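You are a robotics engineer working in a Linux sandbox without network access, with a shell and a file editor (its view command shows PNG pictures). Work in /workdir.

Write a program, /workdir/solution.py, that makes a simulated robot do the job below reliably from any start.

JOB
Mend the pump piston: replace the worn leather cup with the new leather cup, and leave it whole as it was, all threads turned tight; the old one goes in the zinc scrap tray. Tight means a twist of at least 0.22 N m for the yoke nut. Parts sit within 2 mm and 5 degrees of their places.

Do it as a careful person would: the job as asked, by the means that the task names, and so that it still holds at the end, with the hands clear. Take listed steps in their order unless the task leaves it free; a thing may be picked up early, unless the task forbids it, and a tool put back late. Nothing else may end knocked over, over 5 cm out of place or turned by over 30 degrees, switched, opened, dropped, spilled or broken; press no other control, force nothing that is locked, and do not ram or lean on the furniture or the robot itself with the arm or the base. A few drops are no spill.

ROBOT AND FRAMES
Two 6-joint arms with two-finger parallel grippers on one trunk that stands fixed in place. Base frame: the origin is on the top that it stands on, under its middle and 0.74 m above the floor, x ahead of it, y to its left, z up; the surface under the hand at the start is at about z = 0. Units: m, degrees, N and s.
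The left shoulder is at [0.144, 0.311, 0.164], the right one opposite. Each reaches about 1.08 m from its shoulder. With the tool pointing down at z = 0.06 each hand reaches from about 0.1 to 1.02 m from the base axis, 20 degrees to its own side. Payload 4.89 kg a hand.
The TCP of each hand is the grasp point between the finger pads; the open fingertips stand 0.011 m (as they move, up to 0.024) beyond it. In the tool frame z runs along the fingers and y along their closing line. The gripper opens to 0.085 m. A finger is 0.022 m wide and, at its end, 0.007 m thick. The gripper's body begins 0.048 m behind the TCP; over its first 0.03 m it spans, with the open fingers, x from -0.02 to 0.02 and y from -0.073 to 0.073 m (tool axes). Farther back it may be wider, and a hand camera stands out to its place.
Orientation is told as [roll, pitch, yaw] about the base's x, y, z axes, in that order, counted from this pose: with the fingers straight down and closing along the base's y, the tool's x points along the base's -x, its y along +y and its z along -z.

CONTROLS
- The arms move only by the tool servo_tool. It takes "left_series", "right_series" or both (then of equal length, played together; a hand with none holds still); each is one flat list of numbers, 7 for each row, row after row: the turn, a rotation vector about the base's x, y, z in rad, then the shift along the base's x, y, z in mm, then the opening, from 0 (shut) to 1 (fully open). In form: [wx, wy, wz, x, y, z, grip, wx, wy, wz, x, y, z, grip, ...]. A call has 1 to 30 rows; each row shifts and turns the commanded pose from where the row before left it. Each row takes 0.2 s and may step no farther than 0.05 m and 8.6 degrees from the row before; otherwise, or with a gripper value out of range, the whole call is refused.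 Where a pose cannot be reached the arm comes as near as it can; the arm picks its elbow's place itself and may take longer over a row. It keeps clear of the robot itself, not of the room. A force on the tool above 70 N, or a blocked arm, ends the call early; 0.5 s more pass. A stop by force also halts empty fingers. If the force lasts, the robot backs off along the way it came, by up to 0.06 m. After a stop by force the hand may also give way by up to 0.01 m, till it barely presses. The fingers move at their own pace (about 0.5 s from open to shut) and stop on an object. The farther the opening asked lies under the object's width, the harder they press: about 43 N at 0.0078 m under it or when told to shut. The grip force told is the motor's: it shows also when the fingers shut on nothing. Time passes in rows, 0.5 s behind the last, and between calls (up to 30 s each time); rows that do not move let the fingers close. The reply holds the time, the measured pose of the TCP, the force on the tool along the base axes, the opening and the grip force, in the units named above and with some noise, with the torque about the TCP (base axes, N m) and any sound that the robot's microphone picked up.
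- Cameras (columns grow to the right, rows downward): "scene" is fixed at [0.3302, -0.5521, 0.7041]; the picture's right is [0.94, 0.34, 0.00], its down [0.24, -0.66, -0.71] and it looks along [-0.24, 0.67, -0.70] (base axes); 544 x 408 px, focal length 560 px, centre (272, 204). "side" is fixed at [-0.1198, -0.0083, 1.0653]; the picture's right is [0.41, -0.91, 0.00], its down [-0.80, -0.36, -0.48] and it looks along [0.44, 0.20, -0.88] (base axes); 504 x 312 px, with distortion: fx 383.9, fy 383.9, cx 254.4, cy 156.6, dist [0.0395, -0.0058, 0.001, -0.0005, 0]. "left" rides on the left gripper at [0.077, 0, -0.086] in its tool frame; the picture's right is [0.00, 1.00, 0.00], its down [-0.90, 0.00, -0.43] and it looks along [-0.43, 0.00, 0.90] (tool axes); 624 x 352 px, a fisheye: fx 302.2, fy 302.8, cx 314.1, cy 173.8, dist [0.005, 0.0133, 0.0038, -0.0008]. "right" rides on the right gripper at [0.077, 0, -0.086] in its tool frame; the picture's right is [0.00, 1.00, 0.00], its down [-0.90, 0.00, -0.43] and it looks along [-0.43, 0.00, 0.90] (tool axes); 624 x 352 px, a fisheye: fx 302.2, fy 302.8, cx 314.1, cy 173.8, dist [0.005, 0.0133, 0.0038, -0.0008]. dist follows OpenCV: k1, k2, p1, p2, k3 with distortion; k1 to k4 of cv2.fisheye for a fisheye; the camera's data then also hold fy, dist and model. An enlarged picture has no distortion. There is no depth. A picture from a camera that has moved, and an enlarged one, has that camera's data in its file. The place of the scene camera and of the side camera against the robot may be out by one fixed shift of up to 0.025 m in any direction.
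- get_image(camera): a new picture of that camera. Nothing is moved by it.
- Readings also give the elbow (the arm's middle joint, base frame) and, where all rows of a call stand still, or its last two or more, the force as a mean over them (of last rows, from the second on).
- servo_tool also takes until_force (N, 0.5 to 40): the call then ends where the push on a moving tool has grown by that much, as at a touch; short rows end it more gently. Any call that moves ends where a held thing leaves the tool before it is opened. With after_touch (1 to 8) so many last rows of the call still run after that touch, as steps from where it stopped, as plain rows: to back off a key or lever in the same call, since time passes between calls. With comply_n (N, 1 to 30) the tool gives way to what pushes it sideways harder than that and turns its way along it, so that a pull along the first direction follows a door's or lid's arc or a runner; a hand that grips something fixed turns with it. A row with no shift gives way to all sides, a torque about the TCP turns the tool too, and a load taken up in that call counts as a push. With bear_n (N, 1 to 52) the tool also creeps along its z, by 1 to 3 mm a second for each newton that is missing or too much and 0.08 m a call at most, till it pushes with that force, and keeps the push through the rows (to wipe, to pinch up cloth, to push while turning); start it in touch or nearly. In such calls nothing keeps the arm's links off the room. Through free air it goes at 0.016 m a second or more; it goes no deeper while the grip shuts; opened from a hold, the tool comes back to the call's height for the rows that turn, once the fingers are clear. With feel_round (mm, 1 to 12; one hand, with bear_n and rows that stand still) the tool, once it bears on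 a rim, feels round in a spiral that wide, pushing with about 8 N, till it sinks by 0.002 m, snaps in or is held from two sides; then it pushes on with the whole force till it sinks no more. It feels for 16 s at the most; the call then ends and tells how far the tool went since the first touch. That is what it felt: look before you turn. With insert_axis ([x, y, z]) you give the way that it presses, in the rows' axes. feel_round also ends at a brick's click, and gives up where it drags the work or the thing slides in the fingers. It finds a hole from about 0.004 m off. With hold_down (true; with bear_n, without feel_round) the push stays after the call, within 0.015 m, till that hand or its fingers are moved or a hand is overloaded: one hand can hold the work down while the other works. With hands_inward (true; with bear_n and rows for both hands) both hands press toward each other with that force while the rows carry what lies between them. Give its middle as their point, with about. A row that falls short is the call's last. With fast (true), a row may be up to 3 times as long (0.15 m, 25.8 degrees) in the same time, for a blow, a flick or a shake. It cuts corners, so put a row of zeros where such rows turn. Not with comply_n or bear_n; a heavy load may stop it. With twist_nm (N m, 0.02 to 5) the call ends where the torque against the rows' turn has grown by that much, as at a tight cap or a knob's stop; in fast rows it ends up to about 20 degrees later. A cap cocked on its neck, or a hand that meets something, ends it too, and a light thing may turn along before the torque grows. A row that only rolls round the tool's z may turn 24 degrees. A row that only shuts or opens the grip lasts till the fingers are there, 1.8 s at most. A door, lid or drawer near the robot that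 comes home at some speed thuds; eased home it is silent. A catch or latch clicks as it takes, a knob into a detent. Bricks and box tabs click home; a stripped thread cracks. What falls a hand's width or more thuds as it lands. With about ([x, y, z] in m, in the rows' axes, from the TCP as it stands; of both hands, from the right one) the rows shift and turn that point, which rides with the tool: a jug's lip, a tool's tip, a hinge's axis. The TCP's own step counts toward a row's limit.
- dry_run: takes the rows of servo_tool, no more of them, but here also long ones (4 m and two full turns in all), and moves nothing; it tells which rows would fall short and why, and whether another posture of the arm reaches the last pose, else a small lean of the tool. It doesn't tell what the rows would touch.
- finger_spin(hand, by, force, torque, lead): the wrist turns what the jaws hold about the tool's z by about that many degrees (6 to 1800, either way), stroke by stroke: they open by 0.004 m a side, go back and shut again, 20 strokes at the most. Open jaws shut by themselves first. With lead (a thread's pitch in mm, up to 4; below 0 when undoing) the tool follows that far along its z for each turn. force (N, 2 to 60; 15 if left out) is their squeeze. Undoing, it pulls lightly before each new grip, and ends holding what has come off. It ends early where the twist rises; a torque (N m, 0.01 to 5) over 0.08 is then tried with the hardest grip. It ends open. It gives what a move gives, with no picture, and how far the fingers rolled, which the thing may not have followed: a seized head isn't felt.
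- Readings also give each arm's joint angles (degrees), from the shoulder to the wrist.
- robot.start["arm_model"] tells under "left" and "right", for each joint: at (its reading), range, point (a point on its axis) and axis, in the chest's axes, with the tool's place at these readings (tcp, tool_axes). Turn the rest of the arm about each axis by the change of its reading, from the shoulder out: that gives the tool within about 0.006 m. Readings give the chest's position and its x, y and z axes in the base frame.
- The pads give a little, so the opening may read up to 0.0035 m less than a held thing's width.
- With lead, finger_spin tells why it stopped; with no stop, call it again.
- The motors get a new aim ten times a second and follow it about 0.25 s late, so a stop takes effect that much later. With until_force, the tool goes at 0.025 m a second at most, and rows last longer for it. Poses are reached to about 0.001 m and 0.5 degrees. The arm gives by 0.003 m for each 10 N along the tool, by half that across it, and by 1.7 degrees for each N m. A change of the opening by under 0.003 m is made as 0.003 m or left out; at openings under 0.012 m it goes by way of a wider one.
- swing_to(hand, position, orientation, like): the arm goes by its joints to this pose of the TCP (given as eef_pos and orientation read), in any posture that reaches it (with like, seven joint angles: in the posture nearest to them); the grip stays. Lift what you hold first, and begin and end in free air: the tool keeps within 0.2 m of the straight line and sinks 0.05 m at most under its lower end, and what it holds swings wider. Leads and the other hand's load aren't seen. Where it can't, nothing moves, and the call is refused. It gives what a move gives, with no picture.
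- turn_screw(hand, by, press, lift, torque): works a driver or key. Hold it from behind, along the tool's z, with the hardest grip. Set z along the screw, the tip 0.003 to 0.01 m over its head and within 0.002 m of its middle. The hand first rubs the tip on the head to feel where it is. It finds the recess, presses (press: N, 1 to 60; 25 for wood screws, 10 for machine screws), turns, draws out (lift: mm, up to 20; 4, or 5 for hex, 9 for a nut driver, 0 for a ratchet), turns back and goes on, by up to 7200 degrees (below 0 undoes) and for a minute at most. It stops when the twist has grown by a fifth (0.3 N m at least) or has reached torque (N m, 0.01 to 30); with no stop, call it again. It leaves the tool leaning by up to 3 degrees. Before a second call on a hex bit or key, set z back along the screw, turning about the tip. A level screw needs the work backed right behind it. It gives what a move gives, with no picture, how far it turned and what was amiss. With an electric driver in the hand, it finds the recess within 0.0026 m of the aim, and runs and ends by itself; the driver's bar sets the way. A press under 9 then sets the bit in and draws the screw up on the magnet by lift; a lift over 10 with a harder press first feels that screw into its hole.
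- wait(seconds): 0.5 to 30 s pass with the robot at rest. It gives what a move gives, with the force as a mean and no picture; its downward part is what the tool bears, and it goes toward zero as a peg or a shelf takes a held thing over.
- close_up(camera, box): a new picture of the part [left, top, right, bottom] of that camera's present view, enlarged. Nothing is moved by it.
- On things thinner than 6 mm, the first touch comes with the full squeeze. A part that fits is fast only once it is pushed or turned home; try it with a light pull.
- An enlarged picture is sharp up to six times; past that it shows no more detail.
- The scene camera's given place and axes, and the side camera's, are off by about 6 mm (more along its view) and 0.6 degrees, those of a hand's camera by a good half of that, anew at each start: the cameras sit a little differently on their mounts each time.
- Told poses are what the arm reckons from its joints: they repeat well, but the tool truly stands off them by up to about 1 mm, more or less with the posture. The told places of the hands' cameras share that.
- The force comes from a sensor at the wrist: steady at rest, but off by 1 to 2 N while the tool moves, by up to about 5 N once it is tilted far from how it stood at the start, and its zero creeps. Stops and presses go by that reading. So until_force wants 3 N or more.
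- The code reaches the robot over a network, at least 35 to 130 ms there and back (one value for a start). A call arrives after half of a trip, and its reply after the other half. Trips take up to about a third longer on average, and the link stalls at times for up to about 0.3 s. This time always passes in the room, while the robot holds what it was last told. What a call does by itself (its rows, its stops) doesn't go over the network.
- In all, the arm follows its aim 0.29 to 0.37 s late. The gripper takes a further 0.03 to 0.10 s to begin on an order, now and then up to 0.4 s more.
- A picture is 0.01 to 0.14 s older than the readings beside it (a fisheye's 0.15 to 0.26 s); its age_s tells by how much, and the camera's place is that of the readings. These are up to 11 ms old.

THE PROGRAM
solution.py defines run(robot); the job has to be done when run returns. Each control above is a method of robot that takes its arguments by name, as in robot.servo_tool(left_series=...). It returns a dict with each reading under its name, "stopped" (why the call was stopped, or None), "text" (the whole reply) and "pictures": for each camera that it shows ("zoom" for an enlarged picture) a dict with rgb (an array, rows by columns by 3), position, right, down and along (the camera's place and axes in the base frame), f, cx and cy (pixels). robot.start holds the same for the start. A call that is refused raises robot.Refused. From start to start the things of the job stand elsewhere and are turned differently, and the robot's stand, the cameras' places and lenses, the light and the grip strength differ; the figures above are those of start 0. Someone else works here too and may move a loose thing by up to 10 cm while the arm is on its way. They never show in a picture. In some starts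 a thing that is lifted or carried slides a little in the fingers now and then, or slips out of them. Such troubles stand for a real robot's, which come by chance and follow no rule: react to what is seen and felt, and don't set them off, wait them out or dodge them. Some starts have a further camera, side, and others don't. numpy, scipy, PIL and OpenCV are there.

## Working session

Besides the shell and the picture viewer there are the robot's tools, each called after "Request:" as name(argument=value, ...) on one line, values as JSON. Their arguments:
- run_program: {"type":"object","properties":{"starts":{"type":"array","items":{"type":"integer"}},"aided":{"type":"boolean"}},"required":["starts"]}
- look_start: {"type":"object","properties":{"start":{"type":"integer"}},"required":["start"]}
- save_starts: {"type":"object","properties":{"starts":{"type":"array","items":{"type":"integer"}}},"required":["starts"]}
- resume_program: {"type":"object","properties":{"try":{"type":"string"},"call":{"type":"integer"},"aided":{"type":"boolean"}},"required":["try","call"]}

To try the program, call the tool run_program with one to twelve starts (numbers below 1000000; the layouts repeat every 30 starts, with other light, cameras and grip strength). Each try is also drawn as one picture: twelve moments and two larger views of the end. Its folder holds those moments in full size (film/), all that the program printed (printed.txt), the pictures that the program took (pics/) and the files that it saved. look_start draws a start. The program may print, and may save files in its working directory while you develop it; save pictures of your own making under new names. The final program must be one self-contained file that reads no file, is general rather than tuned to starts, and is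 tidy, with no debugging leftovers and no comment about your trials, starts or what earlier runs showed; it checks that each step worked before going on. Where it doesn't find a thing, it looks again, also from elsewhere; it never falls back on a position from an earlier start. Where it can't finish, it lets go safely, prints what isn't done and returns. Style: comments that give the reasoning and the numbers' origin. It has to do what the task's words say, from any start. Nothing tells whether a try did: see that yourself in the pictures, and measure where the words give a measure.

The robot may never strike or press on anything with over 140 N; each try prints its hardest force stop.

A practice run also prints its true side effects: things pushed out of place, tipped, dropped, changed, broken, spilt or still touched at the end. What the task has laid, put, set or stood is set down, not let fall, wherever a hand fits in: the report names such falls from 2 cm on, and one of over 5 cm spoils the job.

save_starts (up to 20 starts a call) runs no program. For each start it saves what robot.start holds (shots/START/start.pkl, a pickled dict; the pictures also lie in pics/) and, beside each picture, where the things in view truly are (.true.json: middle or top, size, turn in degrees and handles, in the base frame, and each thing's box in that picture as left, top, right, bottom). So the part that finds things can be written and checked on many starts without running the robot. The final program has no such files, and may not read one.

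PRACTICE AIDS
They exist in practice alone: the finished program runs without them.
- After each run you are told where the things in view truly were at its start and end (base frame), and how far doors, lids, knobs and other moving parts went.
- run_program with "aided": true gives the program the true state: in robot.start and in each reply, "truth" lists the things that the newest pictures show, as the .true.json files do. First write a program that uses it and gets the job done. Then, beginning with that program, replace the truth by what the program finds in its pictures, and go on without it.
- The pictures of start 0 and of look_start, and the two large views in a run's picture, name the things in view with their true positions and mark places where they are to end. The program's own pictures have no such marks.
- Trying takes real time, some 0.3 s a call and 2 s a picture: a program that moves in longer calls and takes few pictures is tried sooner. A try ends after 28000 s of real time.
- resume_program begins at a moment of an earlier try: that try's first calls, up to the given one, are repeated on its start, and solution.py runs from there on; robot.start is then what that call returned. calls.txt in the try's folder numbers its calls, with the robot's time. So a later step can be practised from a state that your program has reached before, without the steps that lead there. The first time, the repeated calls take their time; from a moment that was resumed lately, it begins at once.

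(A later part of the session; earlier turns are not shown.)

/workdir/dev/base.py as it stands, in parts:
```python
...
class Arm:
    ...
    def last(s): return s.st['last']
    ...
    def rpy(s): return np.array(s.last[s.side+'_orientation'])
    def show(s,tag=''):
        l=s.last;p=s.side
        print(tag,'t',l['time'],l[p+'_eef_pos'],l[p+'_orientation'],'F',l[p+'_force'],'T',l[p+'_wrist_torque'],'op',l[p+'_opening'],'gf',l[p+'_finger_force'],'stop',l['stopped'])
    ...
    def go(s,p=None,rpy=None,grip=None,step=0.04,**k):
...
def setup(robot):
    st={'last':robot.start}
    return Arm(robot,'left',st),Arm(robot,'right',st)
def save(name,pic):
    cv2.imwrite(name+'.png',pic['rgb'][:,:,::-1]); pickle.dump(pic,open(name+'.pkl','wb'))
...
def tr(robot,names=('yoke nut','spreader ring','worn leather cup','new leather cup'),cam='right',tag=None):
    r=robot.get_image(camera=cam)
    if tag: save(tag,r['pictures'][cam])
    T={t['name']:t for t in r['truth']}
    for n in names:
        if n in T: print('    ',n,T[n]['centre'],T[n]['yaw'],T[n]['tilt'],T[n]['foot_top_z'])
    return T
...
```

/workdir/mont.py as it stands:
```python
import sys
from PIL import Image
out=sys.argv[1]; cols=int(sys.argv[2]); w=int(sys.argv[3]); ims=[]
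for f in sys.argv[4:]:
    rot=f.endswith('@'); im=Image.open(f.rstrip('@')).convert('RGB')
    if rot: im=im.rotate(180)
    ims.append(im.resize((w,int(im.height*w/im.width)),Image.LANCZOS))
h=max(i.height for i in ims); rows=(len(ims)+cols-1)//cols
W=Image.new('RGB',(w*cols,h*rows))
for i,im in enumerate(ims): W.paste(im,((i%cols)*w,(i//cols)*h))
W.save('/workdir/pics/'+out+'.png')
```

View /workdir/pics/m1.png

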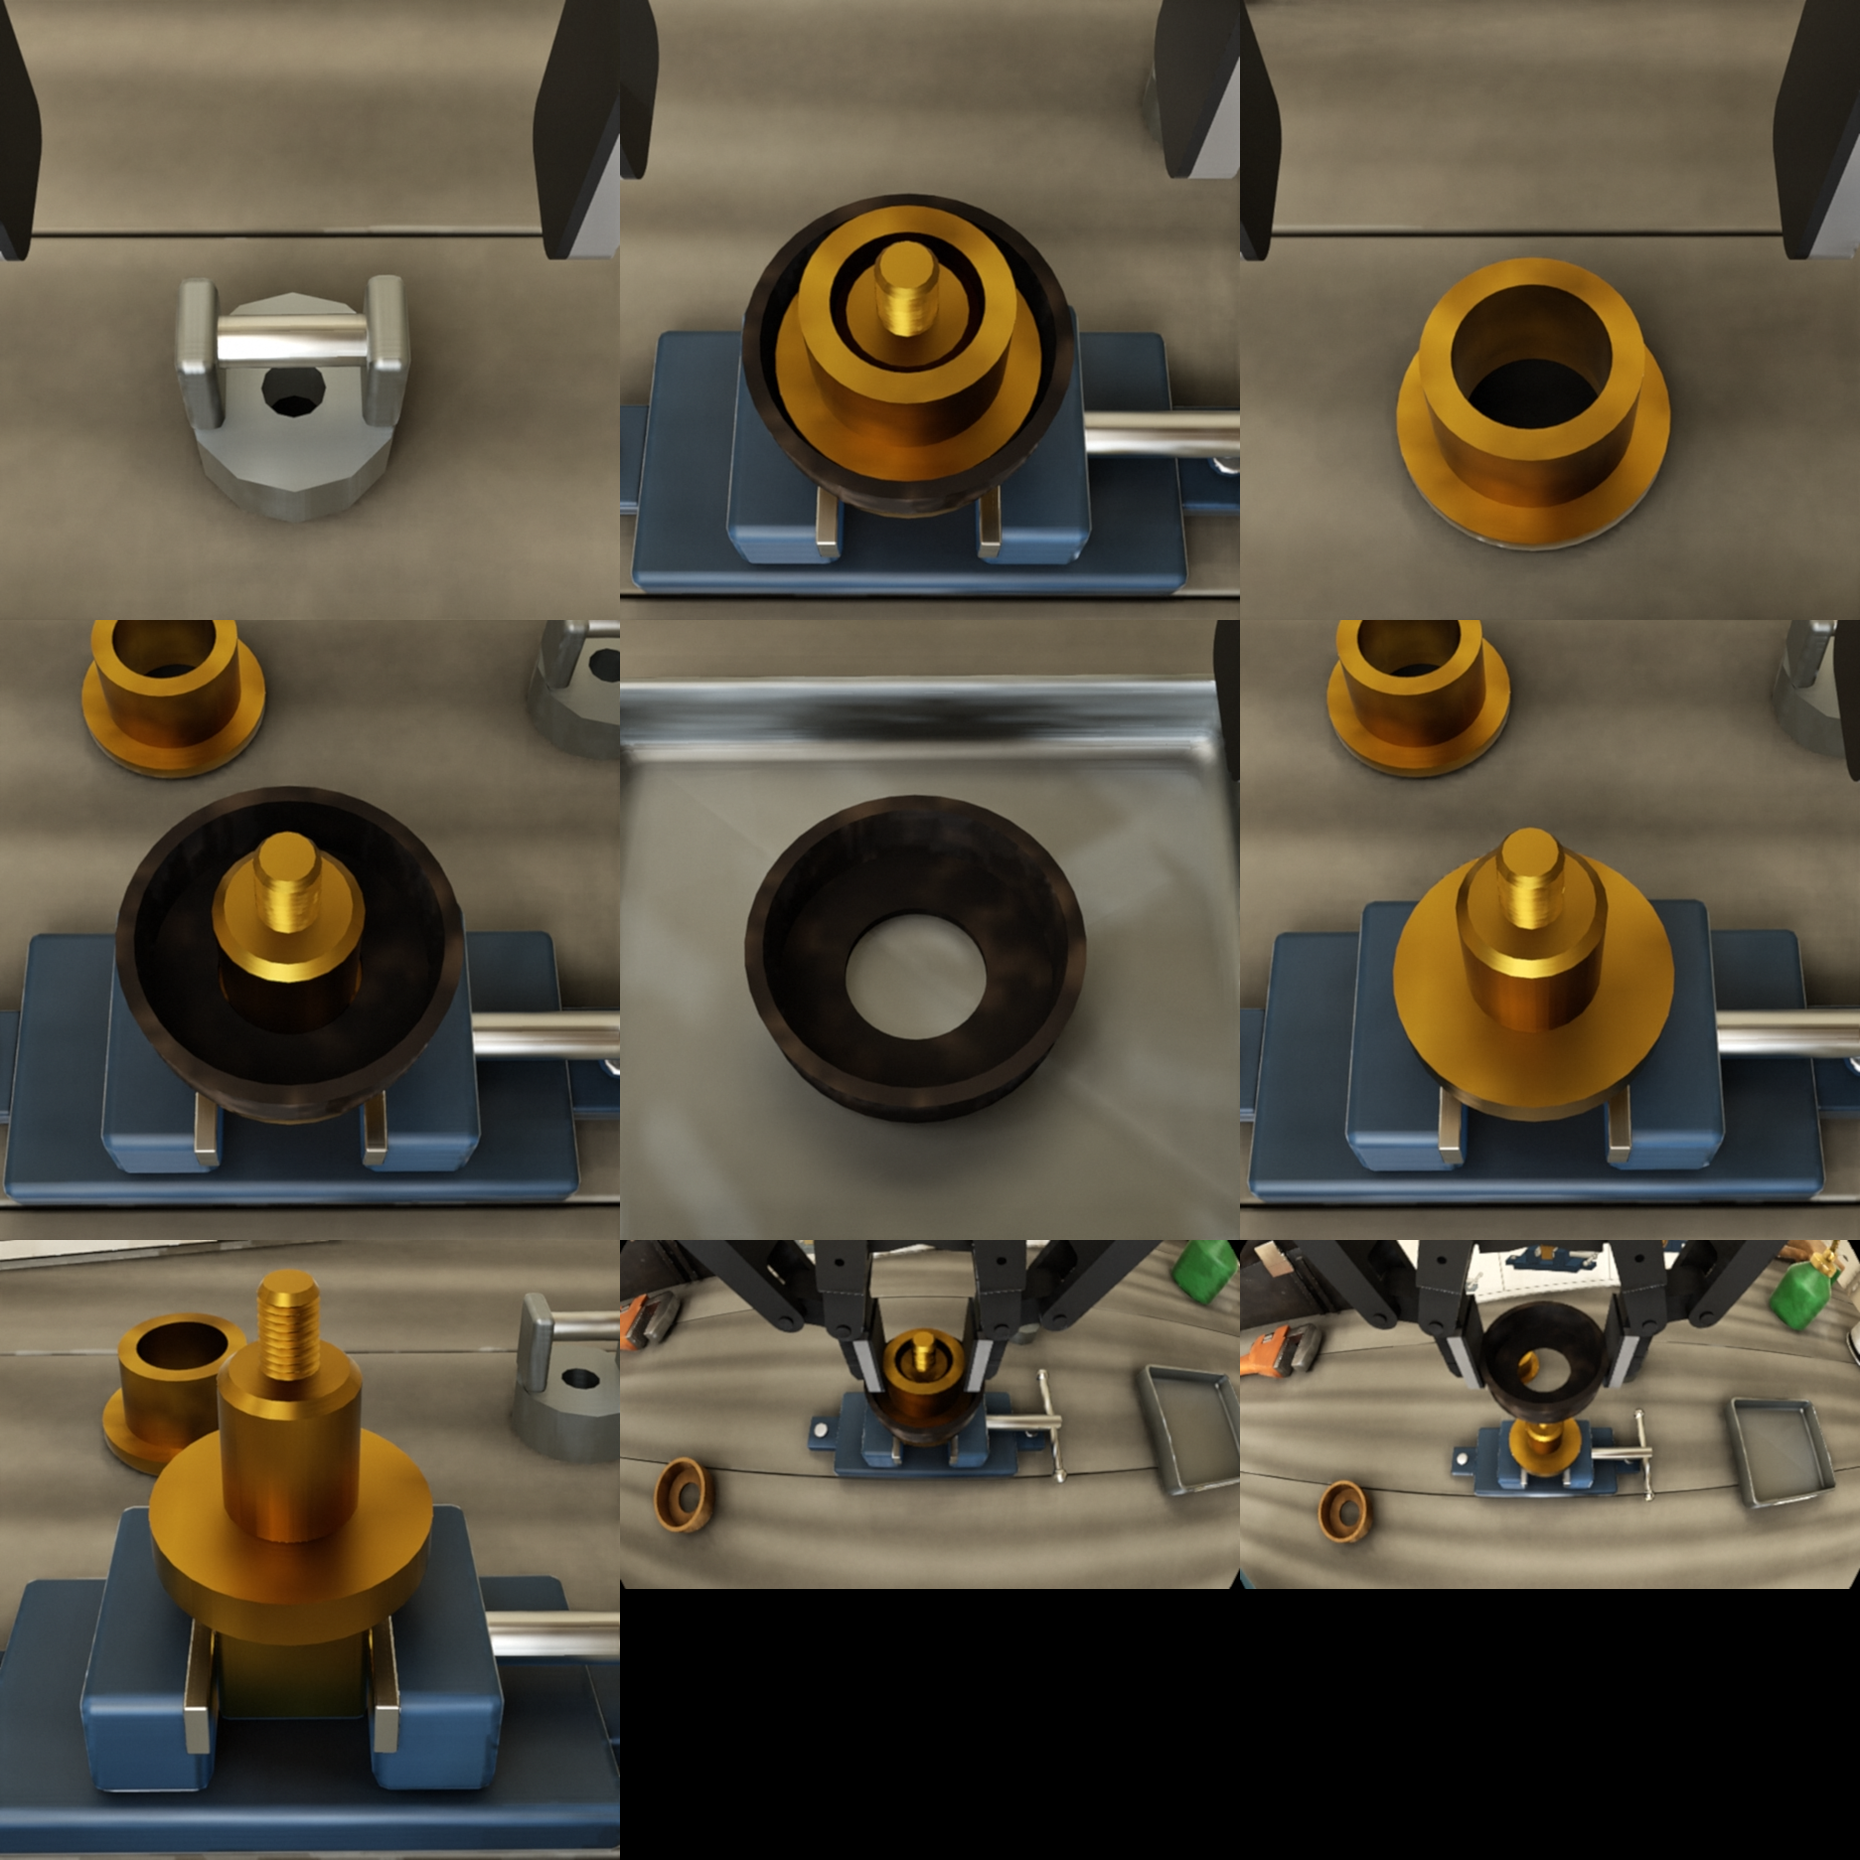

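```bash
cd /workdir; cat > dev/e5.py <<'E'
def dry(robot,A,way):
    p=A.pos; y=A.rpy[2]; rows=[]
    for q,yy in way:
        rows+=[0,0,np.radians(yy-y),*((np.array(q)-p)*1000),1]; p=np.array(q); y=yy
    r=robot.dry_run(**{A.side+'_series':[float(v) for v in rows]})
    return r
def run(robot):
    L,R=setup(robot)
    R.go([0.3,-0.1,0.36]); R.show()
    r=dry(robot,R,[([0.3,0.1,0.2],0),([0.197,0.35,0.2],0),([0.197,0.35,0.02],0)]); print(r)
    r=dry(robot,R,[([0.3,0.1,0.2],0)]); print(r)
    for lp,ly in (([0.45,0.29,0.45],0),([0.43,0.6,0.45],45),([0.19,0.8,0.45],90),([-0.1,0.8,0.45],135)):
        L.go(lp,[0,0,ly]); L.show('L'); print(L.last['left_joint angles'],L.last['left_elbow'])
        save(f'L{ly}',robot.get_image(camera='left')['pictures']['left'])
        for tgt in ([0.197,0.35],[0.243,0.285],[0.068,0.13],[0.093,0.05],[0.2,-0.3],[0.22,-0.275]):
            if ly not in (0,135) and tgt[1]<0.1: continue
            for yaw in (-90,0,90,180):
                r=dry(robot,R,[([0.3,0.1,0.2],yaw),([*tgt,0.2],yaw),([*tgt,0.02],yaw)])
                print(ly,tgt,yaw,r['text'].replace('\n',' | ')[:330])
E
cat dev/base.py dev/e5.py > solution.py
```

```text
(no output)
```

Request:
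run_program(starts=[7], aided=true)

```text
start 7: the program ran to its end; ended at 17 s after 83 calls; force stops 0; side effects: none; picture: runs/006_start7/film.png
truly, at the start (base frame, m): new leather cup middle [0.197, 0.35, 0.009], turned -146.0 degrees; spreader ring middle [0.2, 0.1, 0.076], turned -90.0 degrees; yoke nut middle [0.2, 0.1, 0.11], turned -90.0 degrees; worn leather cup middle [0.2, 0.1, 0.067], turned -90.0 degrees; scrap top [0.2, -0.15, 0.004], turned -90.0 degrees; tool box lid middle [0.519, 0.55, 0.167], turned to -0.0 degrees (shut 0.0, open 105.0); leaflet middle [0.487, 0.086, 0.133], turned -82.0 degrees; tool box middle [0.52, 0.55, 0.062], turned -92.0 degrees; pipe wrench middle [0.33, 0.57, 0.015], turned -84.0 degrees; oil can middle [0.42, -0.26, 0.093], turned -75.0 degrees
truly, at the end (base frame, m): new leather cup middle [0.197, 0.35, 0.009], turned -146.0 degrees; spreader ring middle [0.2, 0.1, 0.076], turned -90.0 degrees; yoke nut middle [0.2, 0.1, 0.11], turned -90.0 degrees; worn leather cup middle [0.2, 0.1, 0.067], turned -90.0 degrees; scrap top [0.2, -0.15, 0.004], turned -90.0 degrees; zinc scrap tray middle [0.2, -0.15, 0.011], turned -90.0 degrees; leaflet middle [0.487, 0.086, 0.133], turned -82.0 degrees; oil can middle [0.42, -0.26, 0.093], turned -75.0 degrees
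truly, parts that move: tool box lid turns from 0 (shut) to 105 (open) degrees: -0 at the start, -0 to -0 on the way, -0 at the end
180 every row is in reach
135 [0.068, 0.13] -90 every row is in reach
135 [0.068, 0.13] 0 every row is in reach
135 [0.068, 0.13] 90 every row is in reach
135 [0.068, 0.13] 180 every row is in reach
135 [0.093, 0.05] -90 every row is in reach
135 [0.093, 0.05] 0 every row is in reach
135 [0.093, 0.05] 90 every row is in reach
135 [0.093, 0.05] 180 every row is in reach
135 [0.2, -0.3] -90 right hand would fall short: row 2, 3 (row 2: the arm would meet the robot's body; short by 0.01 m and 0.0 degrees; no clear posture reaches the last pose from here; it does with the tool turned by [-11.0, -11.0, 0.0] degrees about the base axes)
135 [0.2, -0.3] 0 right hand would fall short: row 3 (row 3: the arm would meet the robot's body; short by 0.135 m and 0.0 degrees; no clear posture reaches the last pose from here; it does with the tool turned by [-30.0, 0.0, 0.0] degrees about the base axes)
135 [0.2, -0.3] 90 right hand would fall short: row 2, 3 (row 2: the arm would meet the robot's body; short by 0.01 m and 0.0 degrees; no clear posture reaches the last pose from here; it does with the tool turned by [-11.0, -11.0, 0.0] degrees about the base axes)
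135 [0.2, -0.3] 180 right hand would fall short: row 2, 3 (row 2: joint 6 at its end (1 is at the shoulder); short by 0.025 m and 0.0 degrees; no clear posture reaches the last pose from here; it does with the tool turned by [-11.0, -11.0, 0.0] degrees about the base axes)
135 [0.22, -0.275] -90 right hand would fall short: row 3 (row 3: the arm would meet the robot's body; short by 0.041 m and 0.0 degrees; no clear posture reaches the last pose from here; it does with the tool turned by [0.0, 15.0, 0.0] degrees about the base axes)
135 [0.22, -0.275] 0 right hand would fall short: row 3 (row 3: the arm would meet the robot's body; short by 0.091 m and 0.0 degrees; no clear posture reaches the last pose from here; it does with the tool turned by [-15.0, 0.0, 0.0] degrees about the base axes)
135 [0.22, -0.275] 90 right hand would fall short: row 3 (row 3: the arm would meet the robot's body; short by 0.041 m and 0.0 degrees; no clear posture reaches the last pose from here; it does with the tool turned by [0.0, -15.0, 0.0] degrees about the base axes)
135 [0.22, -0.275] 180 right hand would fall short: row 3 (row 3: the arm would meet the robot's body; short by 0.041 m and 0.0 degrees; no clear posture reaches the last pose from here; it does with the tool turned by [0.0, -15.0, 0.0] degrees about the base axes)
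```

```bash
cd /workdir; head -3 runs/006_start7/printed.txt | cut -c1-1500; tail -n +4 runs/006_start7/printed.txt | cut -c1-170
```

```text
 t 2.4 [0.3005, -0.1002, 0.3597] [0.1, -0.1, 0.0] F [-0.3, -0.5, 0.3] T [0.07, -0.04, 0.0] op 0.0852 gf 0.1 stop None
{'stopped': None, 'text': 'right hand would fall short: row 2, 3 (row 2: the arm would meet the other arm; short by 0.118 m and 0.0 degrees; no clear posture reaches the last pose from here)', 'right hand would fall short': 'row 2, 3 (row 2: the arm would meet the other arm; short by 0.118 m and 0.0 degrees; no clear posture reaches the last pose from here)', 'truth': [{'name': 'new leather cup', 'centre': [0.197, 0.35, 0.009], 'size': [0.057, 0.057, 0.017], 'yaw': -146.0, 'tilt': 0, 'foot_top_z': [0.0, 0.017]}, {'name': 'spreader ring', 'centre': [0.2, 0.1, 0.076], 'size': [0.047, 0.047, 0.028], 'yaw': -90.0, 'tilt': 0, 'foot_top_z': [0.062, 0.09]}, {'name': 'yoke nut', 'centre': [0.2, 0.1, 0.11], 'size': [0.036, 0.036, 0.04], 'yaw': -90.0, 'tilt': 0, 'foot_top_z': [0.09, 0.13]}, {'name': 'worn leather cup', 'centre': [0.2, 0.1, 0.067], 'size': [0.057, 0.057, 0.017], 'yaw': -90.0, 'tilt': 0, 'foot_top_z': [0.058, 0.075]}, {'name': 'scrap', 'top': [0.2, -0.15, 0.004], 'size': [0.124, 0.104], 'yaw': -90.0}, {'name': 'tool box lid', 'centre': [0.519, 0.55, 0.167], 'handles': [[0.413, 0.554, 0.131]], 'moves': 'turns', 'axis': [0.03, 1.0, 0.0], 'pivot': [0.626, 0.546, 0.125], 'now': -0.0, 'shut_open': [0.0, 105.0]}, {'name': 'tool box', 'centre': [0.52, 0.55, 0.062], 'size': [0.4, 0.208, 0.123], 'yaw': -92.0, 'tilt': 0, 'foot_top_z': [0.0, 0.123]}, {'name': 'zinc scrap tray', 'centre': [0.2, -0.15, 0.011], 'size': [0.13, 0.11, 0.022], 'yaw': -90.0, 'tilt': 0, 'foot_top_z': [0.0, 
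{'stopped': None, 'text': 'every row is in reach', 'every row is in reach': '', 'truth': [{'name': 'new leather cup', 'centre': [0.197, 0.35, 0.009], 'size': [0.057, 0.057, 0.017], 'yaw': -146.0, 'tilt': 0, 'foot_top_z': [0.0, 0.017]}, {'name': 'spreader ring', 'centre': [0.2, 0.1, 0.076], 'size': [0.047, 0.047, 0.028], 'yaw': -90.0, 'tilt': 0, 'foot_top_z': [0.062, 0.09]}, {'name': 'yoke nut', 'centre': [0.2, 0.1, 0.11], 'size': [0.036, 0.036, 0.04], 'yaw': -90.0, 'tilt': 0, 'foot_top_z': [0.09, 0.13]}, {'name': 'worn leather cup', 'centre': [0.2, 0.1, 0.067], 'size': [0.057, 0.057, 0.017], 'yaw': -90.0, 'tilt': 0, 'foot_top_z': [0.058, 0.075]}, {'name': 'scrap', 'top': [0.2, -0.15, 0.004], 'size': [0.124, 0.104], 'yaw': -90.0}, {'name': 'tool box lid', 'centre': [0.519, 0.55, 0.167], 'handles': [[0.413, 0.554, 0.131]], 'moves': 'turns', 'axis': [0.03, 1.0, 0.0], 'pivot': [0.626, 0.546, 0.125], 'now': -0.0, 'shut_open': [0.0, 105.0]}, {'name': 'tool box', 'centre': [0.52, 0.55, 0.062], 'size': [0.4, 0.208, 0.123], 'yaw': -92.0, 'tilt': 0, 'foot_top_z': [0.0, 0.123]}, {'name': 'zinc scrap tray', 'centre': [0.2, -0.15, 0.011], 'size': [0.13, 0.11, 0.022], 'yaw': -90.0, 'tilt': 0, 'foot_top_z': [0.0, 0.022]}, {'name': 'leaflet', 'centre': [0.487, 0.086, 0.133], 'size': [0.42, 0.193, 0.265], 'yaw': -82.0, 'tilt': 0, 'foot_top_z': [0.0, 0.265]}, {'name': 'oil can', 'centre': [0.42, -0.26, 0.093], 'size': [0.186, 0.078, 0.186], 'yaw': -75.0, 'tilt': 0, 'foot_top_z': [0.0, 0.186], 
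L t 4.8 [0.4498, 0.2898, 0.4508] [0.1, -0.1, 0.0] F [-0.3, 0.4, 0.4] T [-0.06, -0.04, 0.0] op 0.0852 gf 0.0 stop None
[-0.5, -11.9, 0.0, 85.2, 73.4, 90.1, -0.5] [-0.0282, 0.4119, 0.5799]
0 [0.197, 0.35] -90 right hand would fall short: row 3 (row 3: the arm would meet the other arm; short by 0.159 m and 0.0 degrees; no clear posture reaches the last pose 
0 [0.197, 0.35] 0 right hand would fall short: row 3 (row 3: the arm would meet the other arm; short by 0.129 m and 0.0 degrees; no clear posture reaches the last pose fr
0 [0.197, 0.35] 90 right hand would fall short: row 3 (row 3: the arm would meet the other arm; short by 0.159 m and 0.0 degrees; no clear posture reaches the last pose f
0 [0.197, 0.35] 180 every row is in reach
0 [0.243, 0.285] -90 every row is in reach
0 [0.243, 0.285] 0 right hand would fall short: row 3 (row 3: the arm would meet the other arm; short by 0.048 m and 0.0 degrees; another posture of the arm reaches the l
0 [0.243, 0.285] 90 every row is in reach
0 [0.243, 0.285] 180 every row is in reach
0 [0.068, 0.13] -90 right hand would fall short: row 3 (row 3: the arm would meet the other arm; short by 0.166 m and 0.0 degrees; no clear posture reaches the last pose 
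0 [0.068, 0.13] 0 right hand would fall short: row 2, 3 (row 2: the arm would meet the other arm; short by 0.016 m and 0.0 degrees; another posture of the arm reaches the
0 [0.068, 0.13] 90 every row is in reach
0 [0.068, 0.13] 180 right hand would fall short: row 2, 3 (row 2: the arm would meet the other arm; short by 0.016 m and 0.0 degrees; another posture of the arm reaches t
0 [0.093, 0.05] -90 every row is in reach
0 [0.093, 0.05] 0 every row is in reach
0 [0.093, 0.05] 90 every row is in reach
0 [0.093, 0.05] 180 every row is in reach
0 [0.2, -0.3] -90 right hand would fall short: row 2, 3 (row 2: the arm would meet the robot's body; short by 0.01 m and 0.0 degrees; no clear posture reaches the last po
0 [0.2, -0.3] 0 right hand would fall short: row 3 (row 3: the arm would meet the robot's body; short by 0.135 m and 0.0 degrees; no clear posture reaches the last pose f
0 [0.2, -0.3] 90 right hand would fall short: row 2, 3 (row 2: the arm would meet the robot's body; short by 0.01 m and 0.0 degrees; no clear posture reaches the last pos
0 [0.2, -0.3] 180 right hand would fall short: row 2, 3 (row 2: joint 6 at its end (1 is at the shoulder); short by 0.025 m and 0.0 degrees; no clear posture reaches the 
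0 [0.22, -0.275] -90 right hand would fall short: row 3 (row 3: the arm would meet the robot's body; short by 0.041 m and 0.0 degrees; no clear posture reaches the last p
0 [0.22, -0.275] 0 right hand would fall short: row 3 (row 3: the arm would meet the robot's body; short by 0.091 m and 0.0 degrees; no clear posture reaches the last pos
0 [0.22, -0.275] 90 right hand would fall short: row 3 (row 3: the arm would meet the robot's body; short by 0.041 m and 0.0 degrees; no clear posture reaches the last po
0 [0.22, -0.275] 180 right hand would fall short: row 3 (row 3: the arm would meet the robot's body; short by 0.041 m and 0.0 degrees; no clear posture reaches the last p
L t 8.5 [0.4291, 0.6006, 0.4498] [-0.3, 0.2, 44.9] F [-0.5, -0.5, 0.3] T [0.09, -0.09, 0.0] op 0.0852 gf 0.1 stop None
[-45.3, -11.8, 0.0, 85.2, 73.2, 89.7, -0.4] [0.0041, 0.3531, 0.58]
45 [0.197, 0.35] -90 right hand would fall short: row 2, 3 (row 2: the arm would meet the other arm; short by 0.139 m and 0.0 degrees; no clear posture reaches the last p
45 [0.197, 0.35] 0 right hand would fall short: row 2, 3 (row 2: the arm would meet the other arm; short by 0.123 m and 0.0 degrees; no clear posture reaches the last pos
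45 [0.197, 0.35] 90 right hand would fall short: row 2, 3 (row 2: the arm would meet the other arm; short by 0.139 m and 0.0 degrees; no clear posture reaches the last po
45 [0.197, 0.35] 180 right hand would fall short: row 2, 3 (row 2: the arm would meet the other arm; short by 0.123 m and 0.0 degrees; no clear posture reaches the last p
45 [0.243, 0.285] -90 right hand would fall short: row 2, 3 (row 2: the arm would meet the other arm; short by 0.062 m and 0.0 degrees; no clear posture reaches the last 
45 [0.243, 0.285] 0 right hand would fall short: row 2, 3 (row 2: the arm would meet the other arm; short by 0.044 m and 0.0 degrees; no clear posture reaches the last po
45 [0.243, 0.285] 90 right hand would fall short: row 2, 3 (row 2: the arm would meet the other arm; short by 0.062 m and 0.0 degrees; no clear posture reaches the last p
45 [0.243, 0.285] 180 right hand would fall short: row 2, 3 (row 2: the arm would meet the other arm; short by 0.021 m and 0.0 degrees; no clear posture reaches the last 
45 [0.068, 0.13] -90 every row is in reach
45 [0.068, 0.13] 0 every row is in reach
45 [0.068, 0.13] 90 every row is in reach
45 [0.068, 0.13] 180 every row is in reach
L t 11.6 [0.1902, 0.7995, 0.4495] [0.0, -0.1, 90.1] F [-0.4, -0.5, 0.2] T [0.08, -0.07, 0.0] op 0.0852 gf 0.1 stop None
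[-90.5, -13.3, 0.0, 86.4, 73.3, 90.0, -0.4] [0.0681, 0.3231, 0.578]
90 [0.197, 0.35] -90 right hand would fall short: row 2, 3 (row 2: the arm would meet the other arm; short by 0.128 m and 0.0 degrees; no clear posture reaches the last p
90 [0.197, 0.35] 0 right hand would fall short: row 2, 3 (row 2: the arm would meet the other arm; short by 0.128 m and 0.0 degrees; no clear posture reaches the last pos
90 [0.197, 0.35] 90 right hand would fall short: row 2, 3 (row 2: the arm would meet the other arm; short by 0.128 m and 0.0 degrees; no clear posture reaches the last po
90 [0.197, 0.35] 180 right hand would fall short: row 2, 3 (row 2: the arm would meet the other arm; short by 0.128 m and 0.0 degrees; no clear posture reaches the last p
90 [0.243, 0.285] -90 right hand would fall short: row 2, 3 (row 2: the arm would meet the other arm; short by 0.051 m and 0.0 degrees; no clear posture reaches the last 
90 [0.243, 0.285] 0 right hand would fall short: row 2, 3 (row 2: the arm would meet the other arm; short by 0.051 m and 0.0 degrees; another posture of the arm reaches t
90 [0.243, 0.285] 90 right hand would fall short: row 2, 3 (row 2: the arm would meet the other arm; short by 0.051 m and 0.0 degrees; another posture of the arm reaches 
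90 [0.243, 0.285] 180 right hand would fall short: row 2, 3 (row 2: the arm would meet the other arm; short by 0.051 m and 0.0 degrees; another posture of the arm reaches
90 [0.068, 0.13] -90 every row is in reach
90 [0.068, 0.13] 0 every row is in reach
90 [0.068, 0.13] 90 every row is in reach
90 [0.068, 0.13] 180 every row is in reach
L t 15.6 [-0.0991, 0.8002, 0.4504] [0.1, 0.1, 134.8] F [-0.1, -0.1, 0.1] T [0.02, -0.02, 0.01] op 0.0852 gf 0.0 stop None
[-131.6, -11.6, 0.0, 85.0, 73.3, 90.1, 3.2] [0.122, 0.361, 0.5799]
135 [0.197, 0.35] -90 right hand would fall short: row 2, 3 (row 2: the arm would meet the other arm; short by 0.01 m and 0.0 degrees; no clear posture reaches the last p
135 [0.197, 0.35] 0 right hand would fall short: row 3 (row 3: the arm would meet the other arm; short by 0.176 m and 0.0 degrees; no clear posture reaches the last pose 
135 [0.197, 0.35] 90 right hand would fall short: row 3 (row 3: the arm would meet the robot's body; short by 0.028 m and 0.0 degrees; no clear posture reaches the last p
135 [0.197, 0.35] 180 right hand would fall short: row 3 (row 3: the arm would meet the other arm; short by 0.174 m and 0.0 degrees; another posture of the arm reaches th
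135 [0.243, 0.285] -90 every row is in reach
135 [0.243, 0.285] 0 every row is in reach
135 [0.243, 0.285] 90 every row is in reach
135 [0.243, 0.285] 180 every row is in reach
135 [0.068, 0.13] -90 every row is in reach
135 [0.068, 0.13] 0 every row is in reach
135 [0.068, 0.13] 90 every row is in reach
135 [0.068, 0.13] 180 every row is in reach
135 [0.093, 0.05] -90 every row is in reach
135 [0.093, 0.05] 0 every row is in reach
135 [0.093, 0.05] 90 every row is in reach
135 [0.093, 0.05] 180 every row is in reach
135 [0.2, -0.3] -90 right hand would fall short: row 2, 3 (row 2: the arm would meet the robot's body; short by 0.01 m and 0.0 degrees; no clear posture reaches the last 
135 [0.2, -0.3] 0 right hand would fall short: row 3 (row 3: the arm would meet the robot's body; short by 0.135 m and 0.0 degrees; no clear posture reaches the last pose
135 [0.2, -0.3] 90 right hand would fall short: row 2, 3 (row 2: the arm would meet the robot's body; short by 0.01 m and 0.0 degrees; no clear posture reaches the last p
135 [0.2, -0.3] 180 right hand would fall short: row 2, 3 (row 2: joint 6 at its end (1 is at the shoulder); short by 0.025 m and 0.0 degrees; no clear posture reaches th
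135 [0.22, -0.275] -90 right hand would fall short: row 3 (row 3: the arm would meet the robot's body; short by 0.041 m and 0.0 degrees; no clear posture reaches the last
135 [0.22, -0.275] 0 right hand would fall short: row 3 (row 3: the arm would meet the robot's body; short by 0.091 m and 0.0 degrees; no clear posture reaches the last p
135 [0.22, -0.275] 90 right hand would fall short: row 3 (row 3: the arm would meet the robot's body; short by 0.041 m and 0.0 degrees; no clear posture reaches the last 
135 [0.22, -0.275] 180 right hand would fall short: row 3 (row 3: the arm would meet the robot's body; short by 0.041 m and 0.0 degrees; no clear posture reaches the last
```

```bash
cd /workdir; tail -2 runs/005_start4/calls.txt; cat > dev/base.py <<'E'
import numpy as np, pickle, cv2
from scipy.spatial.transform import Rotation as Rot
def ori(rpy): return Rot.from_euler('xyz',rpy,degrees=True)
class Arm:
    def __init__(s,robot,side,st):
        s.r=robot; s.side=side; s.st=st; s.grip=min(1.0,st['last'][side+'_opening']/0.085); s.sync()
    def sync(s):
        s.p=s.pos; q=s.last[s.side+'_joint angles']; s.rot=ori(s.rpy)
        y=(q[0]-q[6]) if s.side=='right' else (q[6]-q[0])
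        s.yaw=s.rpy[2]+360*round((y-s.rpy[2])/360)
    @property
    def last(s): return s.st['last']
    @property
    def pos(s): return np.array(s.last[s.side+'_eef_pos'])
    @property
    def rpy(s): return np.array(s.last[s.side+'_orientation'])
    def rd(s,k): return np.array(s.last[s.side+'_'+k])
    def show(s,tag=''):
        l=s.last;p=s.side
        print(tag,'t',l['time'],l[p+'_eef_pos'],l[p+'_orientation'],'F',l[p+'_force'],'T',l[p+'_wrist_torque'],l[p+'_opening'],l[p+'_finger_force'],*[e[:110] for e in extra(l)])
    def rows(s,rows,**k):
        s.st['last']=s.r.servo_tool(**{s.side+'_series':[float(v) for r in rows for v in r]},**k); return s.last
    def go(s,p=None,yaw=None,grip=None,step=0.04,still=0,ang=8,**k):
        if grip is not None: s.grip=grip
        p=s.p if p is None else np.array(p,float); yaw=s.yaw if yaw is None else yaw
        d=p-s.p
        n=int(max(1,np.ceil(np.linalg.norm(d)/step),np.ceil(abs(yaw-s.yaw)/ang)))
        rows=[];r=s.rot
        for i in range(1,n+1):
            r2=ori([0,0,s.yaw+(yaw-s.yaw)*i/n]); rows.append([*(r2*r.inv()).as_rotvec(),*(d*1000/n),s.grip]); r=r2
        rows+=[[0]*6+[s.grip]]*still
        s.p=p;s.yaw=yaw;s.rot=r
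        while rows:
            s.rows(rows[:30],**k); rows=rows[30:]
            if s.last['stopped']: s.sync(); break
        if 'bear_n' in k or 'comply_n' in k: s.sync()
        return s.last
    def z(s,z,**k): return s.go([s.p[0],s.p[1],z],**k)
def setup(robot):
    st={'last':robot.start}
    return Arm(robot,'left',st),Arm(robot,'right',st)
def save(name,pic):
    cv2.imwrite(name+'.png',pic['rgb'][:,:,::-1]); pickle.dump(pic,open(name+'.pkl','wb'))
def tr(robot,names=(),cam='right',tag=None):
    r=robot.get_image(camera=cam)
    if tag: save(tag,r['pictures'][cam])
    return tt(r,*names)
def tt(r,*names):
    T={t['name']:t for t in r['truth']}
    for n in names:
        if n in T: print('    ',n,T[n]['centre'],T[n]['yaw'],T[n]['tilt'],T[n]['foot_top_z'])
    return T
def extra(r):
    return [l for l in r['text'].split('\n') if not l.startswith(('left_','right_','chest','time','head','right joints','left joints'))]
def zoom(robot,tag,box,cam='right'):
    r=robot.close_up(camera=cam,box=box); save(tag,r['pictures']['zoom'])
E
cat > dev/e6.py <<'E'
def run(robot):
    L,R=setup(robot)
    c=np.array([0.3,0.1]); pn=np.array([0.40,0.02]); pr=np.array([0.40,0.13]); pc=np.array([0.243,0.285])
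    R.rows([[0,np.radians(15.7)/3,0,10,-30,10,.85]]*3+[[0]*6+[.85]]*3); R.sync(); R.show()
    R.go([*c,0.2],0); R.show(); R.go(still=3); R.show()
    L.go([0.45,0.29,0.45],0)
    R.go([*pc,0.16],90); R.show(); R.z(0.08,still=3); R.show();  zoom(robot,'newz',[232,90,392,250])
    R.z(0.022,still=2); R.show()
    for g in (0.62,0.60,0.55):
        R.go(grip=g); R.show('grip'); R.go(still=5); R.show('grip')
    zoom(robot,'g1',[222,150,402,330])
    R.z(0.14,step=0.02); R.show(); tt(R.last,'new leather cup'); zoom(robot,'g2',[222,150,402,330])
    R.go([*(c+[0.001,0.001]),0.14],still=2); R.show();  tr(robot,['new leather cup'])
    R.z(0.07,step=0.003,until_force=8); R.show('seat'); tr(robot,['new leather cup'])
    R.go(still=3); R.show()
    R.go(grip=0.85); R.z(0.16); tr(robot,['new leather cup']); zoom(robot,'cupon',[232,90,392,250])
    R.go([*pr,0.16],0,grip=0.6); R.z(0.040,still=2); R.go(grip=0.28); R.show()
    R.z(0.16); R.go([*(c+[0.001,-0.001]),0.16],still=2); zoom(robot,'g3',[222,150,402,330]); tr(robot,['spreader ring'])
    R.z(0.09,step=0.003,until_force=8); R.show('seat'); R.go(still=3); R.show()
    R.go(grip=0.55); R.z(0.17); tr(robot,['spreader ring','new leather cup']); zoom(robot,'ringon',[232,90,392,250])
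    R.go([*pn,0.17],0,grip=0.6); R.z(0.026,still=2); R.go(grip=0.28); R.show()
    R.z(0.15); R.go([*c,0.15],still=2); zoom(robot,'g4',[222,150,402,330]); tr(robot,['yoke nut'])
    R.go(yaw=180,ang=20); R.go(still=2); R.show()
    R.z(0.11,step=0.001,until_force=5); R.show('seat'); R.go(still=3); R.show(); tr(robot,['yoke nut'])
    for i in range(10):
        R.go(yaw=R.yaw-30,bear_n=5,ang=7.6); R.show('turn'); tt(R.last,'yoke nut')
    tr(robot,['yoke nut'])
E
cat dev/base.py dev/e6.py > solution.py
```

```text
112 329.7 s get_image
113 329.8 s close_up
```

Request:
resume_program(try="005_start4", call=110, aided=true)

```text
start 4: the program ran to its end; ended at 418 s after 62 calls; force stops 0; side effects: pp yoke is still touched; picture: runs/007_start4/film.png
truly, at the start (base frame, m): new leather cup middle [0.243, 0.285, 0.009], turned 166.0 degrees; spreader ring middle [0.3, 0.1, 0.076], turned -90.0 degrees; yoke nut middle [0.3, 0.1, 0.11], turned -90.0 degrees; worn leather cup middle [0.3, 0.1, 0.067], turned -90.0 degrees; scrap top [0.3, -0.15, 0.004], turned -90.0 degrees; tool box lid middle [0.619, 0.55, 0.167], turned to -0.0 degrees (shut 0.0, open 105.0); tool box middle [0.62, 0.55, 0.062], turned -92.0 degrees; leaflet middle [0.612, 0.101, 0.133], turned -80.0 degrees; pipe wrench middle [0.43, 0.57, 0.015], turned -84.0 degrees; oil can middle [0.52, -0.259, 0.093], turned -75.0 degrees; zinc scrap tray middle [0.3, -0.15, 0.011], turned -90.0 degrees
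truly, at the end (base frame, m): new leather cup middle [0.358, 0.029, 0.009], turned 171.0 degrees; spreader ring middle [0.385, 0.128, 0.014], turned -97.0 degrees; yoke nut middle [0.3, 0.1, 0.117], turned 156.0 degrees; worn leather cup middle [0.301, -0.15, 0.013], turned -82.0 degrees; zinc scrap tray middle [0.3, -0.15, 0.011], turned -90.0 degrees; leaflet middle [0.612, 0.101, 0.133], turned -80.0 degrees; tool box lid middle [0.619, 0.55, 0.167], turned to -0.0 degrees (shut 0.0, open 105.0)
truly, parts that move: tool box lid turns from 0 (shut) to 105 (open) degrees: -0 at the start, -0 to -0 on the way, -0 at the end
F [-0.8, 4.5, 4.8] T [0.1, 0.03, -0.01] 0.0239 4.0
     spreader ring [0.385, 0.128, 0.014] -97.0 0 [0.0, 0.028]
     new leather cup [0.3, 0.099, 0.146] 163.0 0 [0.137, 0.154]
 t 387.9 [0.4002, 0.0196, 0.0263] [0.0, -0.2, 0.1] F [-0.9, 0.3, 1.4] T [-0.05, -0.07, 0.02] 0.0359 43.0
     yoke nut [0.3, 0.1, 0.144] -89.0 0 [0.124, 0.164]
 t 395.4 [0.2999, 0.0998, 0.1506] [0.0, 0.1, 179.8] F [-0.5, -0.3, -1.3] T [0.05, -0.07, 0.02] 0.0357 42.8
seat t 401.4 [0.2998, 0.1001, 0.1257] [-0.1, 0.0, 179.8] F [-0.3, -0.1, 0.4] T [0.05, 0.04, 0.0] 0.0357 42.6 stopped in row 27 (right hand): the force on the tool changed by as much as was asked; the commanded pose now 
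 t 403.0 [0.2998, 0.1001, 0.1257] [-0.1, 0.0, 179.7] F [0.2, -0.5, 0.9] T [0.07, 0.05, -0.03] 0.0357 43.0
     yoke nut [0.3, 0.1, 0.119] 96.0 0 [0.099, 0.139]
turn t 404.6 [0.2999, 0.1002, 0.1255] [-0.1, 0.0, 150.3] F [-3.2, 1.5, 2.9] T [-0.02, -0.07, 0.05] 0.0357 42.5
     yoke nut [0.3, 0.1, 0.118] 66.0 0 [0.098, 0.138]
turn t 406.1 [0.3001, 0.1003, 0.1254] [0.1, -0.2, 120.4] F [-3.3, 0.5, 2.2] T [0.2, -0.19, 0.05] 0.0357 43.1
     yoke nut [0.3, 0.1, 0.118] 36.0 0 [0.098, 0.138]
turn t 407.6 [0.3001, 0.1003, 0.1252] [0.1, 0.0, 90.2] F [-2.6, 1.0, 5.0] T [-0.04, 0.07, 0.04] 0.0357 42.6
     yoke nut [0.3, 0.1, 0.118] 6.0 0 [0.098, 0.138]
turn t 409.3 [0.3001, 0.1001, 0.1249] [0.1, 0.0, 60.0] F [1.2, 1.9, 5.3] T [-0.02, 0.03, 0.03] 0.0357 42.5
     yoke nut [0.3, 0.1, 0.118] -24.0 0 [0.098, 0.138]
turn t 410.8 [0.3002, 0.1, 0.1248] [0.1, 0.2, 30.2] F [2.1, 2.5, 2.7] T [0.01, 0.08, 0.06] 0.0357 42.8
     yoke nut [0.3, 0.1, 0.118] -54.0 0 [0.098, 0.138]
turn t 412.3 [0.3002, 0.0999, 0.1246] [0.0, 0.0, 0.1] F [-0.5, -0.6, 3.1] T [0.05, -0.01, 0.05] 0.0357 43.5
     yoke nut [0.3, 0.1, 0.118] -84.0 0 [0.098, 0.138]
turn t 413.8 [0.3002, 0.0998, 0.1245] [0.0, 0.0, -30.0] F [-1.1, -0.1, 3.2] T [-0.04, -0.07, 0.06] 0.0357 43.1
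     yoke nut [0.3, 0.1, 0.118] -114.0 0 [0.098, 0.138]
turn t 415.4 [0.3002, 0.1, 0.1245] [0.0, 0.0, -60.0] F [0.1, 0.0, 3.4] T [-0.04, 0.09, 0.04] 0.0357 42.8
     yoke nut [0.3, 0.1, 0.118] -144.0 0 [0.098, 0.138]
turn t 416.9 [0.3001, 0.1, 0.1244] [0.0, 0.1, -89.9] F [-0.6, -1.2, 5.5] T [0.04, 0.04, 0.05] 0.0357 43.1
     yoke nut [0.3, 0.1, 0.117] -174.0 0 [0.097, 0.137]
turn t 418.4 [0.3, 0.1, 0.1243] [0.0, 0.1, -119.9] F [-0.2, -0.6, 3.9] T [0.06, 0.04, 0.05] 0.0357 42.8
     yoke nut [0.3, 0.1, 0.117] 156.0 0 [0.097, 0.137]
     yoke nut [0.3, 0.1, 0.117] 156.0 0 [0.097, 0.137]
```

```bash
cd /workdir; head -36 runs/007_start4/printed.txt | cut -c1-200
```

```text
 t 330.2 [0.2851, 0.1132, 0.1953] [0.2, 0.7, 0.0] F [-0.2, -0.4, -0.4] T [0.05, -0.02, 0.01] 0.072 0.1
 t 331.2 [0.2999, 0.0996, 0.1986] [-0.1, 0.3, 0.0] F [-0.4, -0.5, 0.1] T [0.05, -0.06, 0.01] 0.072 0.0
 t 332.7 [0.2998, 0.0998, 0.1987] [-0.1, 0.3, 0.0] F [-0.4, -0.5, 0.3] T [0.05, -0.06, 0.01] 0.072 0.0
 t 338.4 [0.2433, 0.2845, 0.1597] [0.0, 0.1, 90.2] F [-0.3, -0.2, 0.1] T [0.04, -0.04, 0.01] 0.072 0.0
 t 340.1 [0.2433, 0.2849, 0.0799] [0.0, 0.0, 90.1] F [-0.2, 0.7, 0.7] T [-0.09, -0.04, 0.01] 0.072 0.3
 t 341.7 [0.2435, 0.2851, 0.0215] [0.0, 0.0, 90.1] F [-0.2, -0.5, 1.0] T [0.08, -0.03, 0.0] 0.072 0.1
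grip t 342.8 [0.2435, 0.285, 0.0221] [0.0, 0.0, 90.1] F [-0.4, 0.3, 2.0] T [-0.03, -0.02, 0.0] 0.054 6.1
grip t 344.8 [0.2435, 0.285, 0.0221] [0.0, 0.0, 90.1] F [-0.2, 0.5, 2.0] T [-0.04, -0.01, 0.01] 0.054 6.2
grip t 345.7 [0.2435, 0.285, 0.0223] [0.0, 0.0, 90.1] F [-0.3, 0.4, 1.4] T [-0.05, -0.07, 0.0] 0.0531 8.1
grip t 347.6 [0.2435, 0.285, 0.0223] [0.0, 0.0, 90.1] F [-0.5, 0.3, 1.4] T [-0.04, -0.07, 0.01] 0.0531 8.4
grip t 348.7 [0.2434, 0.2852, 0.0227] [0.0, 0.0, 90.1] F [-0.2, 0.2, 2.5] T [0.02, 0.02, -0.01] 0.0517 20.7
grip t 350.7 [0.2434, 0.2852, 0.0227] [0.0, 0.0, 90.1] F [-0.3, 0.6, 2.4] T [-0.04, -0.04, 0.0] 0.0517 20.2
 t 352.7 [0.2437, 0.2844, 0.1402] [0.0, 0.0, 90.1] F [-0.1, 0.5, -0.6] T [-0.06, -0.02, -0.01] 0.0517 20.8
     new leather cup [0.243, 0.284, 0.126] 166.0 0 [0.118, 0.135]
 t 354.9 [0.3022, 0.1005, 0.14] [0.0, 0.0, 90.1] F [-0.8, 0.7, 0.5] T [-0.11, -0.11, -0.01] 0.0517 20.0
     new leather cup [0.302, 0.101, 0.126] 166.0 0 [0.117, 0.134]
seat t 358.5 [0.3006, 0.1007, 0.1052] [0.2, -0.1, 90.1] F [-0.3, 0.6, 0.4] T [-0.09, -0.06, 0.01] 0.0552 35.5 stopped in row 15 (right hand): the force on the tool changed by as much as was asked; the
     new leather cup [0.301, 0.1, 0.093] 167.0 2 [0.083, 0.102]
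 t 360.1 [0.3018, 0.1, 0.1054] [-0.2, 0.2, 90.1] F [-0.6, 0.7, 0.3] T [-0.1, -0.07, 0.0] 0.0561 39.7
     new leather cup [0.3, 0.1, 0.067] 162.0 0 [0.058, 0.075]
 t 368.9 [0.4029, 0.1314, 0.0515] [0.1, -0.2, 0.1] F [-0.5, -0.4, 25.9] T [0.05, 0.24, -0.02] 0.0231 3.1
     spreader ring [0.385, 0.128, 0.014] -97.0 0 [0.0, 0.028]
seat t 377.5 [0.3014, 0.0996, 0.0914] [0.3, 0.0, 0.1] F [-0.9, 2.9, 4.4] T [0.06, -0.04, 0.01] 0.0248 0.1
 t 379.7 [0.3009, 0.1, 0.0919] [0.5, 0.1, 0.1] F [-0.8, 4.5, 4.8] T [0.1, 0.03, -0.01] 0.0239 4.0
     spreader ring [0.385, 0.128, 0.014] -97.0 0 [0.0, 0.028]
     new leather cup [0.3, 0.099, 0.146] 163.0 0 [0.137, 0.154]
 t 387.9 [0.4002, 0.0196, 0.0263] [0.0, -0.2, 0.1] F [-0.9, 0.3, 1.4] T [-0.05, -0.07, 0.02] 0.0359 43.0
     yoke nut [0.3, 0.1, 0.144] -89.0 0 [0.124, 0.164]
 t 395.4 [0.2999, 0.0998, 0.1506] [0.0, 0.1, 179.8] F [-0.5, -0.3, -1.3] T [0.05, -0.07, 0.02] 0.0357 42.8
seat t 401.4 [0.2998, 0.1001, 0.1257] [-0.1, 0.0, 179.8] F [-0.3, -0.1, 0.4] T [0.05, 0.04, 0.0] 0.0357 42.6 stopped in row 27 (right hand): the force on the tool changed by as much as was asked; the 
 t 403.0 [0.2998, 0.1001, 0.1257] [-0.1, 0.0, 179.7] F [0.2, -0.5, 0.9] T [0.07, 0.05, -0.03] 0.0357 43.0
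     yoke nut [0.3, 0.1, 0.119] 96.0 0 [0.099, 0.139]
turn t 404.6 [0.2999, 0.1002, 0.1255] [-0.1, 0.0, 150.3] F [-3.2, 1.5, 2.9] T [-0.02, -0.07, 0.05] 0.0357 42.5
     yoke nut [0.3, 0.1, 0.118] 66.0 0 [0.098, 0.138]
turn t 406.1 [0.3001, 0.1003, 0.1254] [0.1, -0.2, 120.4] F [-3.3, 0.5, 2.2] T [0.2, -0.19, 0.05] 0.0357 43.1
     yoke nut [0.3, 0.1, 0.118] 36.0 0 [0.098, 0.138]
```

```bash
cd /workdir; sed -n '134,150p' runs/007_start4/calls.txt | cut -c1-200; ls runs/007_start4/film; cd runs/007_start4;  python3 ../../mont.py m1 3 500 newz.png@ g1.png@ g2.png@ cupon.png@ g3.png@ g4.png@
```

```text
134 362.3 s servo_tool
135 362.4 s get_image
136 362.5 s close_up
137 365.6 s servo_tool
138 367.4 s servo_tool
139 368.9 s servo_tool
140 370.1 s servo_tool
141 371.8 s servo_tool
142 371.9 s close_up
143 371.9 s get_image
144 377.5 s servo_tool
145 379.7 s servo_tool
146 381.2 s servo_tool
147 382.5 s servo_tool
148 382.6 s get_image
149 382.7 s close_up
150 384.9 s servo_tool
00_240s.png
01_253s.png
02_267s.png
03_281s.png
04_297s.png
05_313s.png
06_330s.png
07_349s.png
08_367s.png
09_387s.png
10_408s.png
11_418s.png
```

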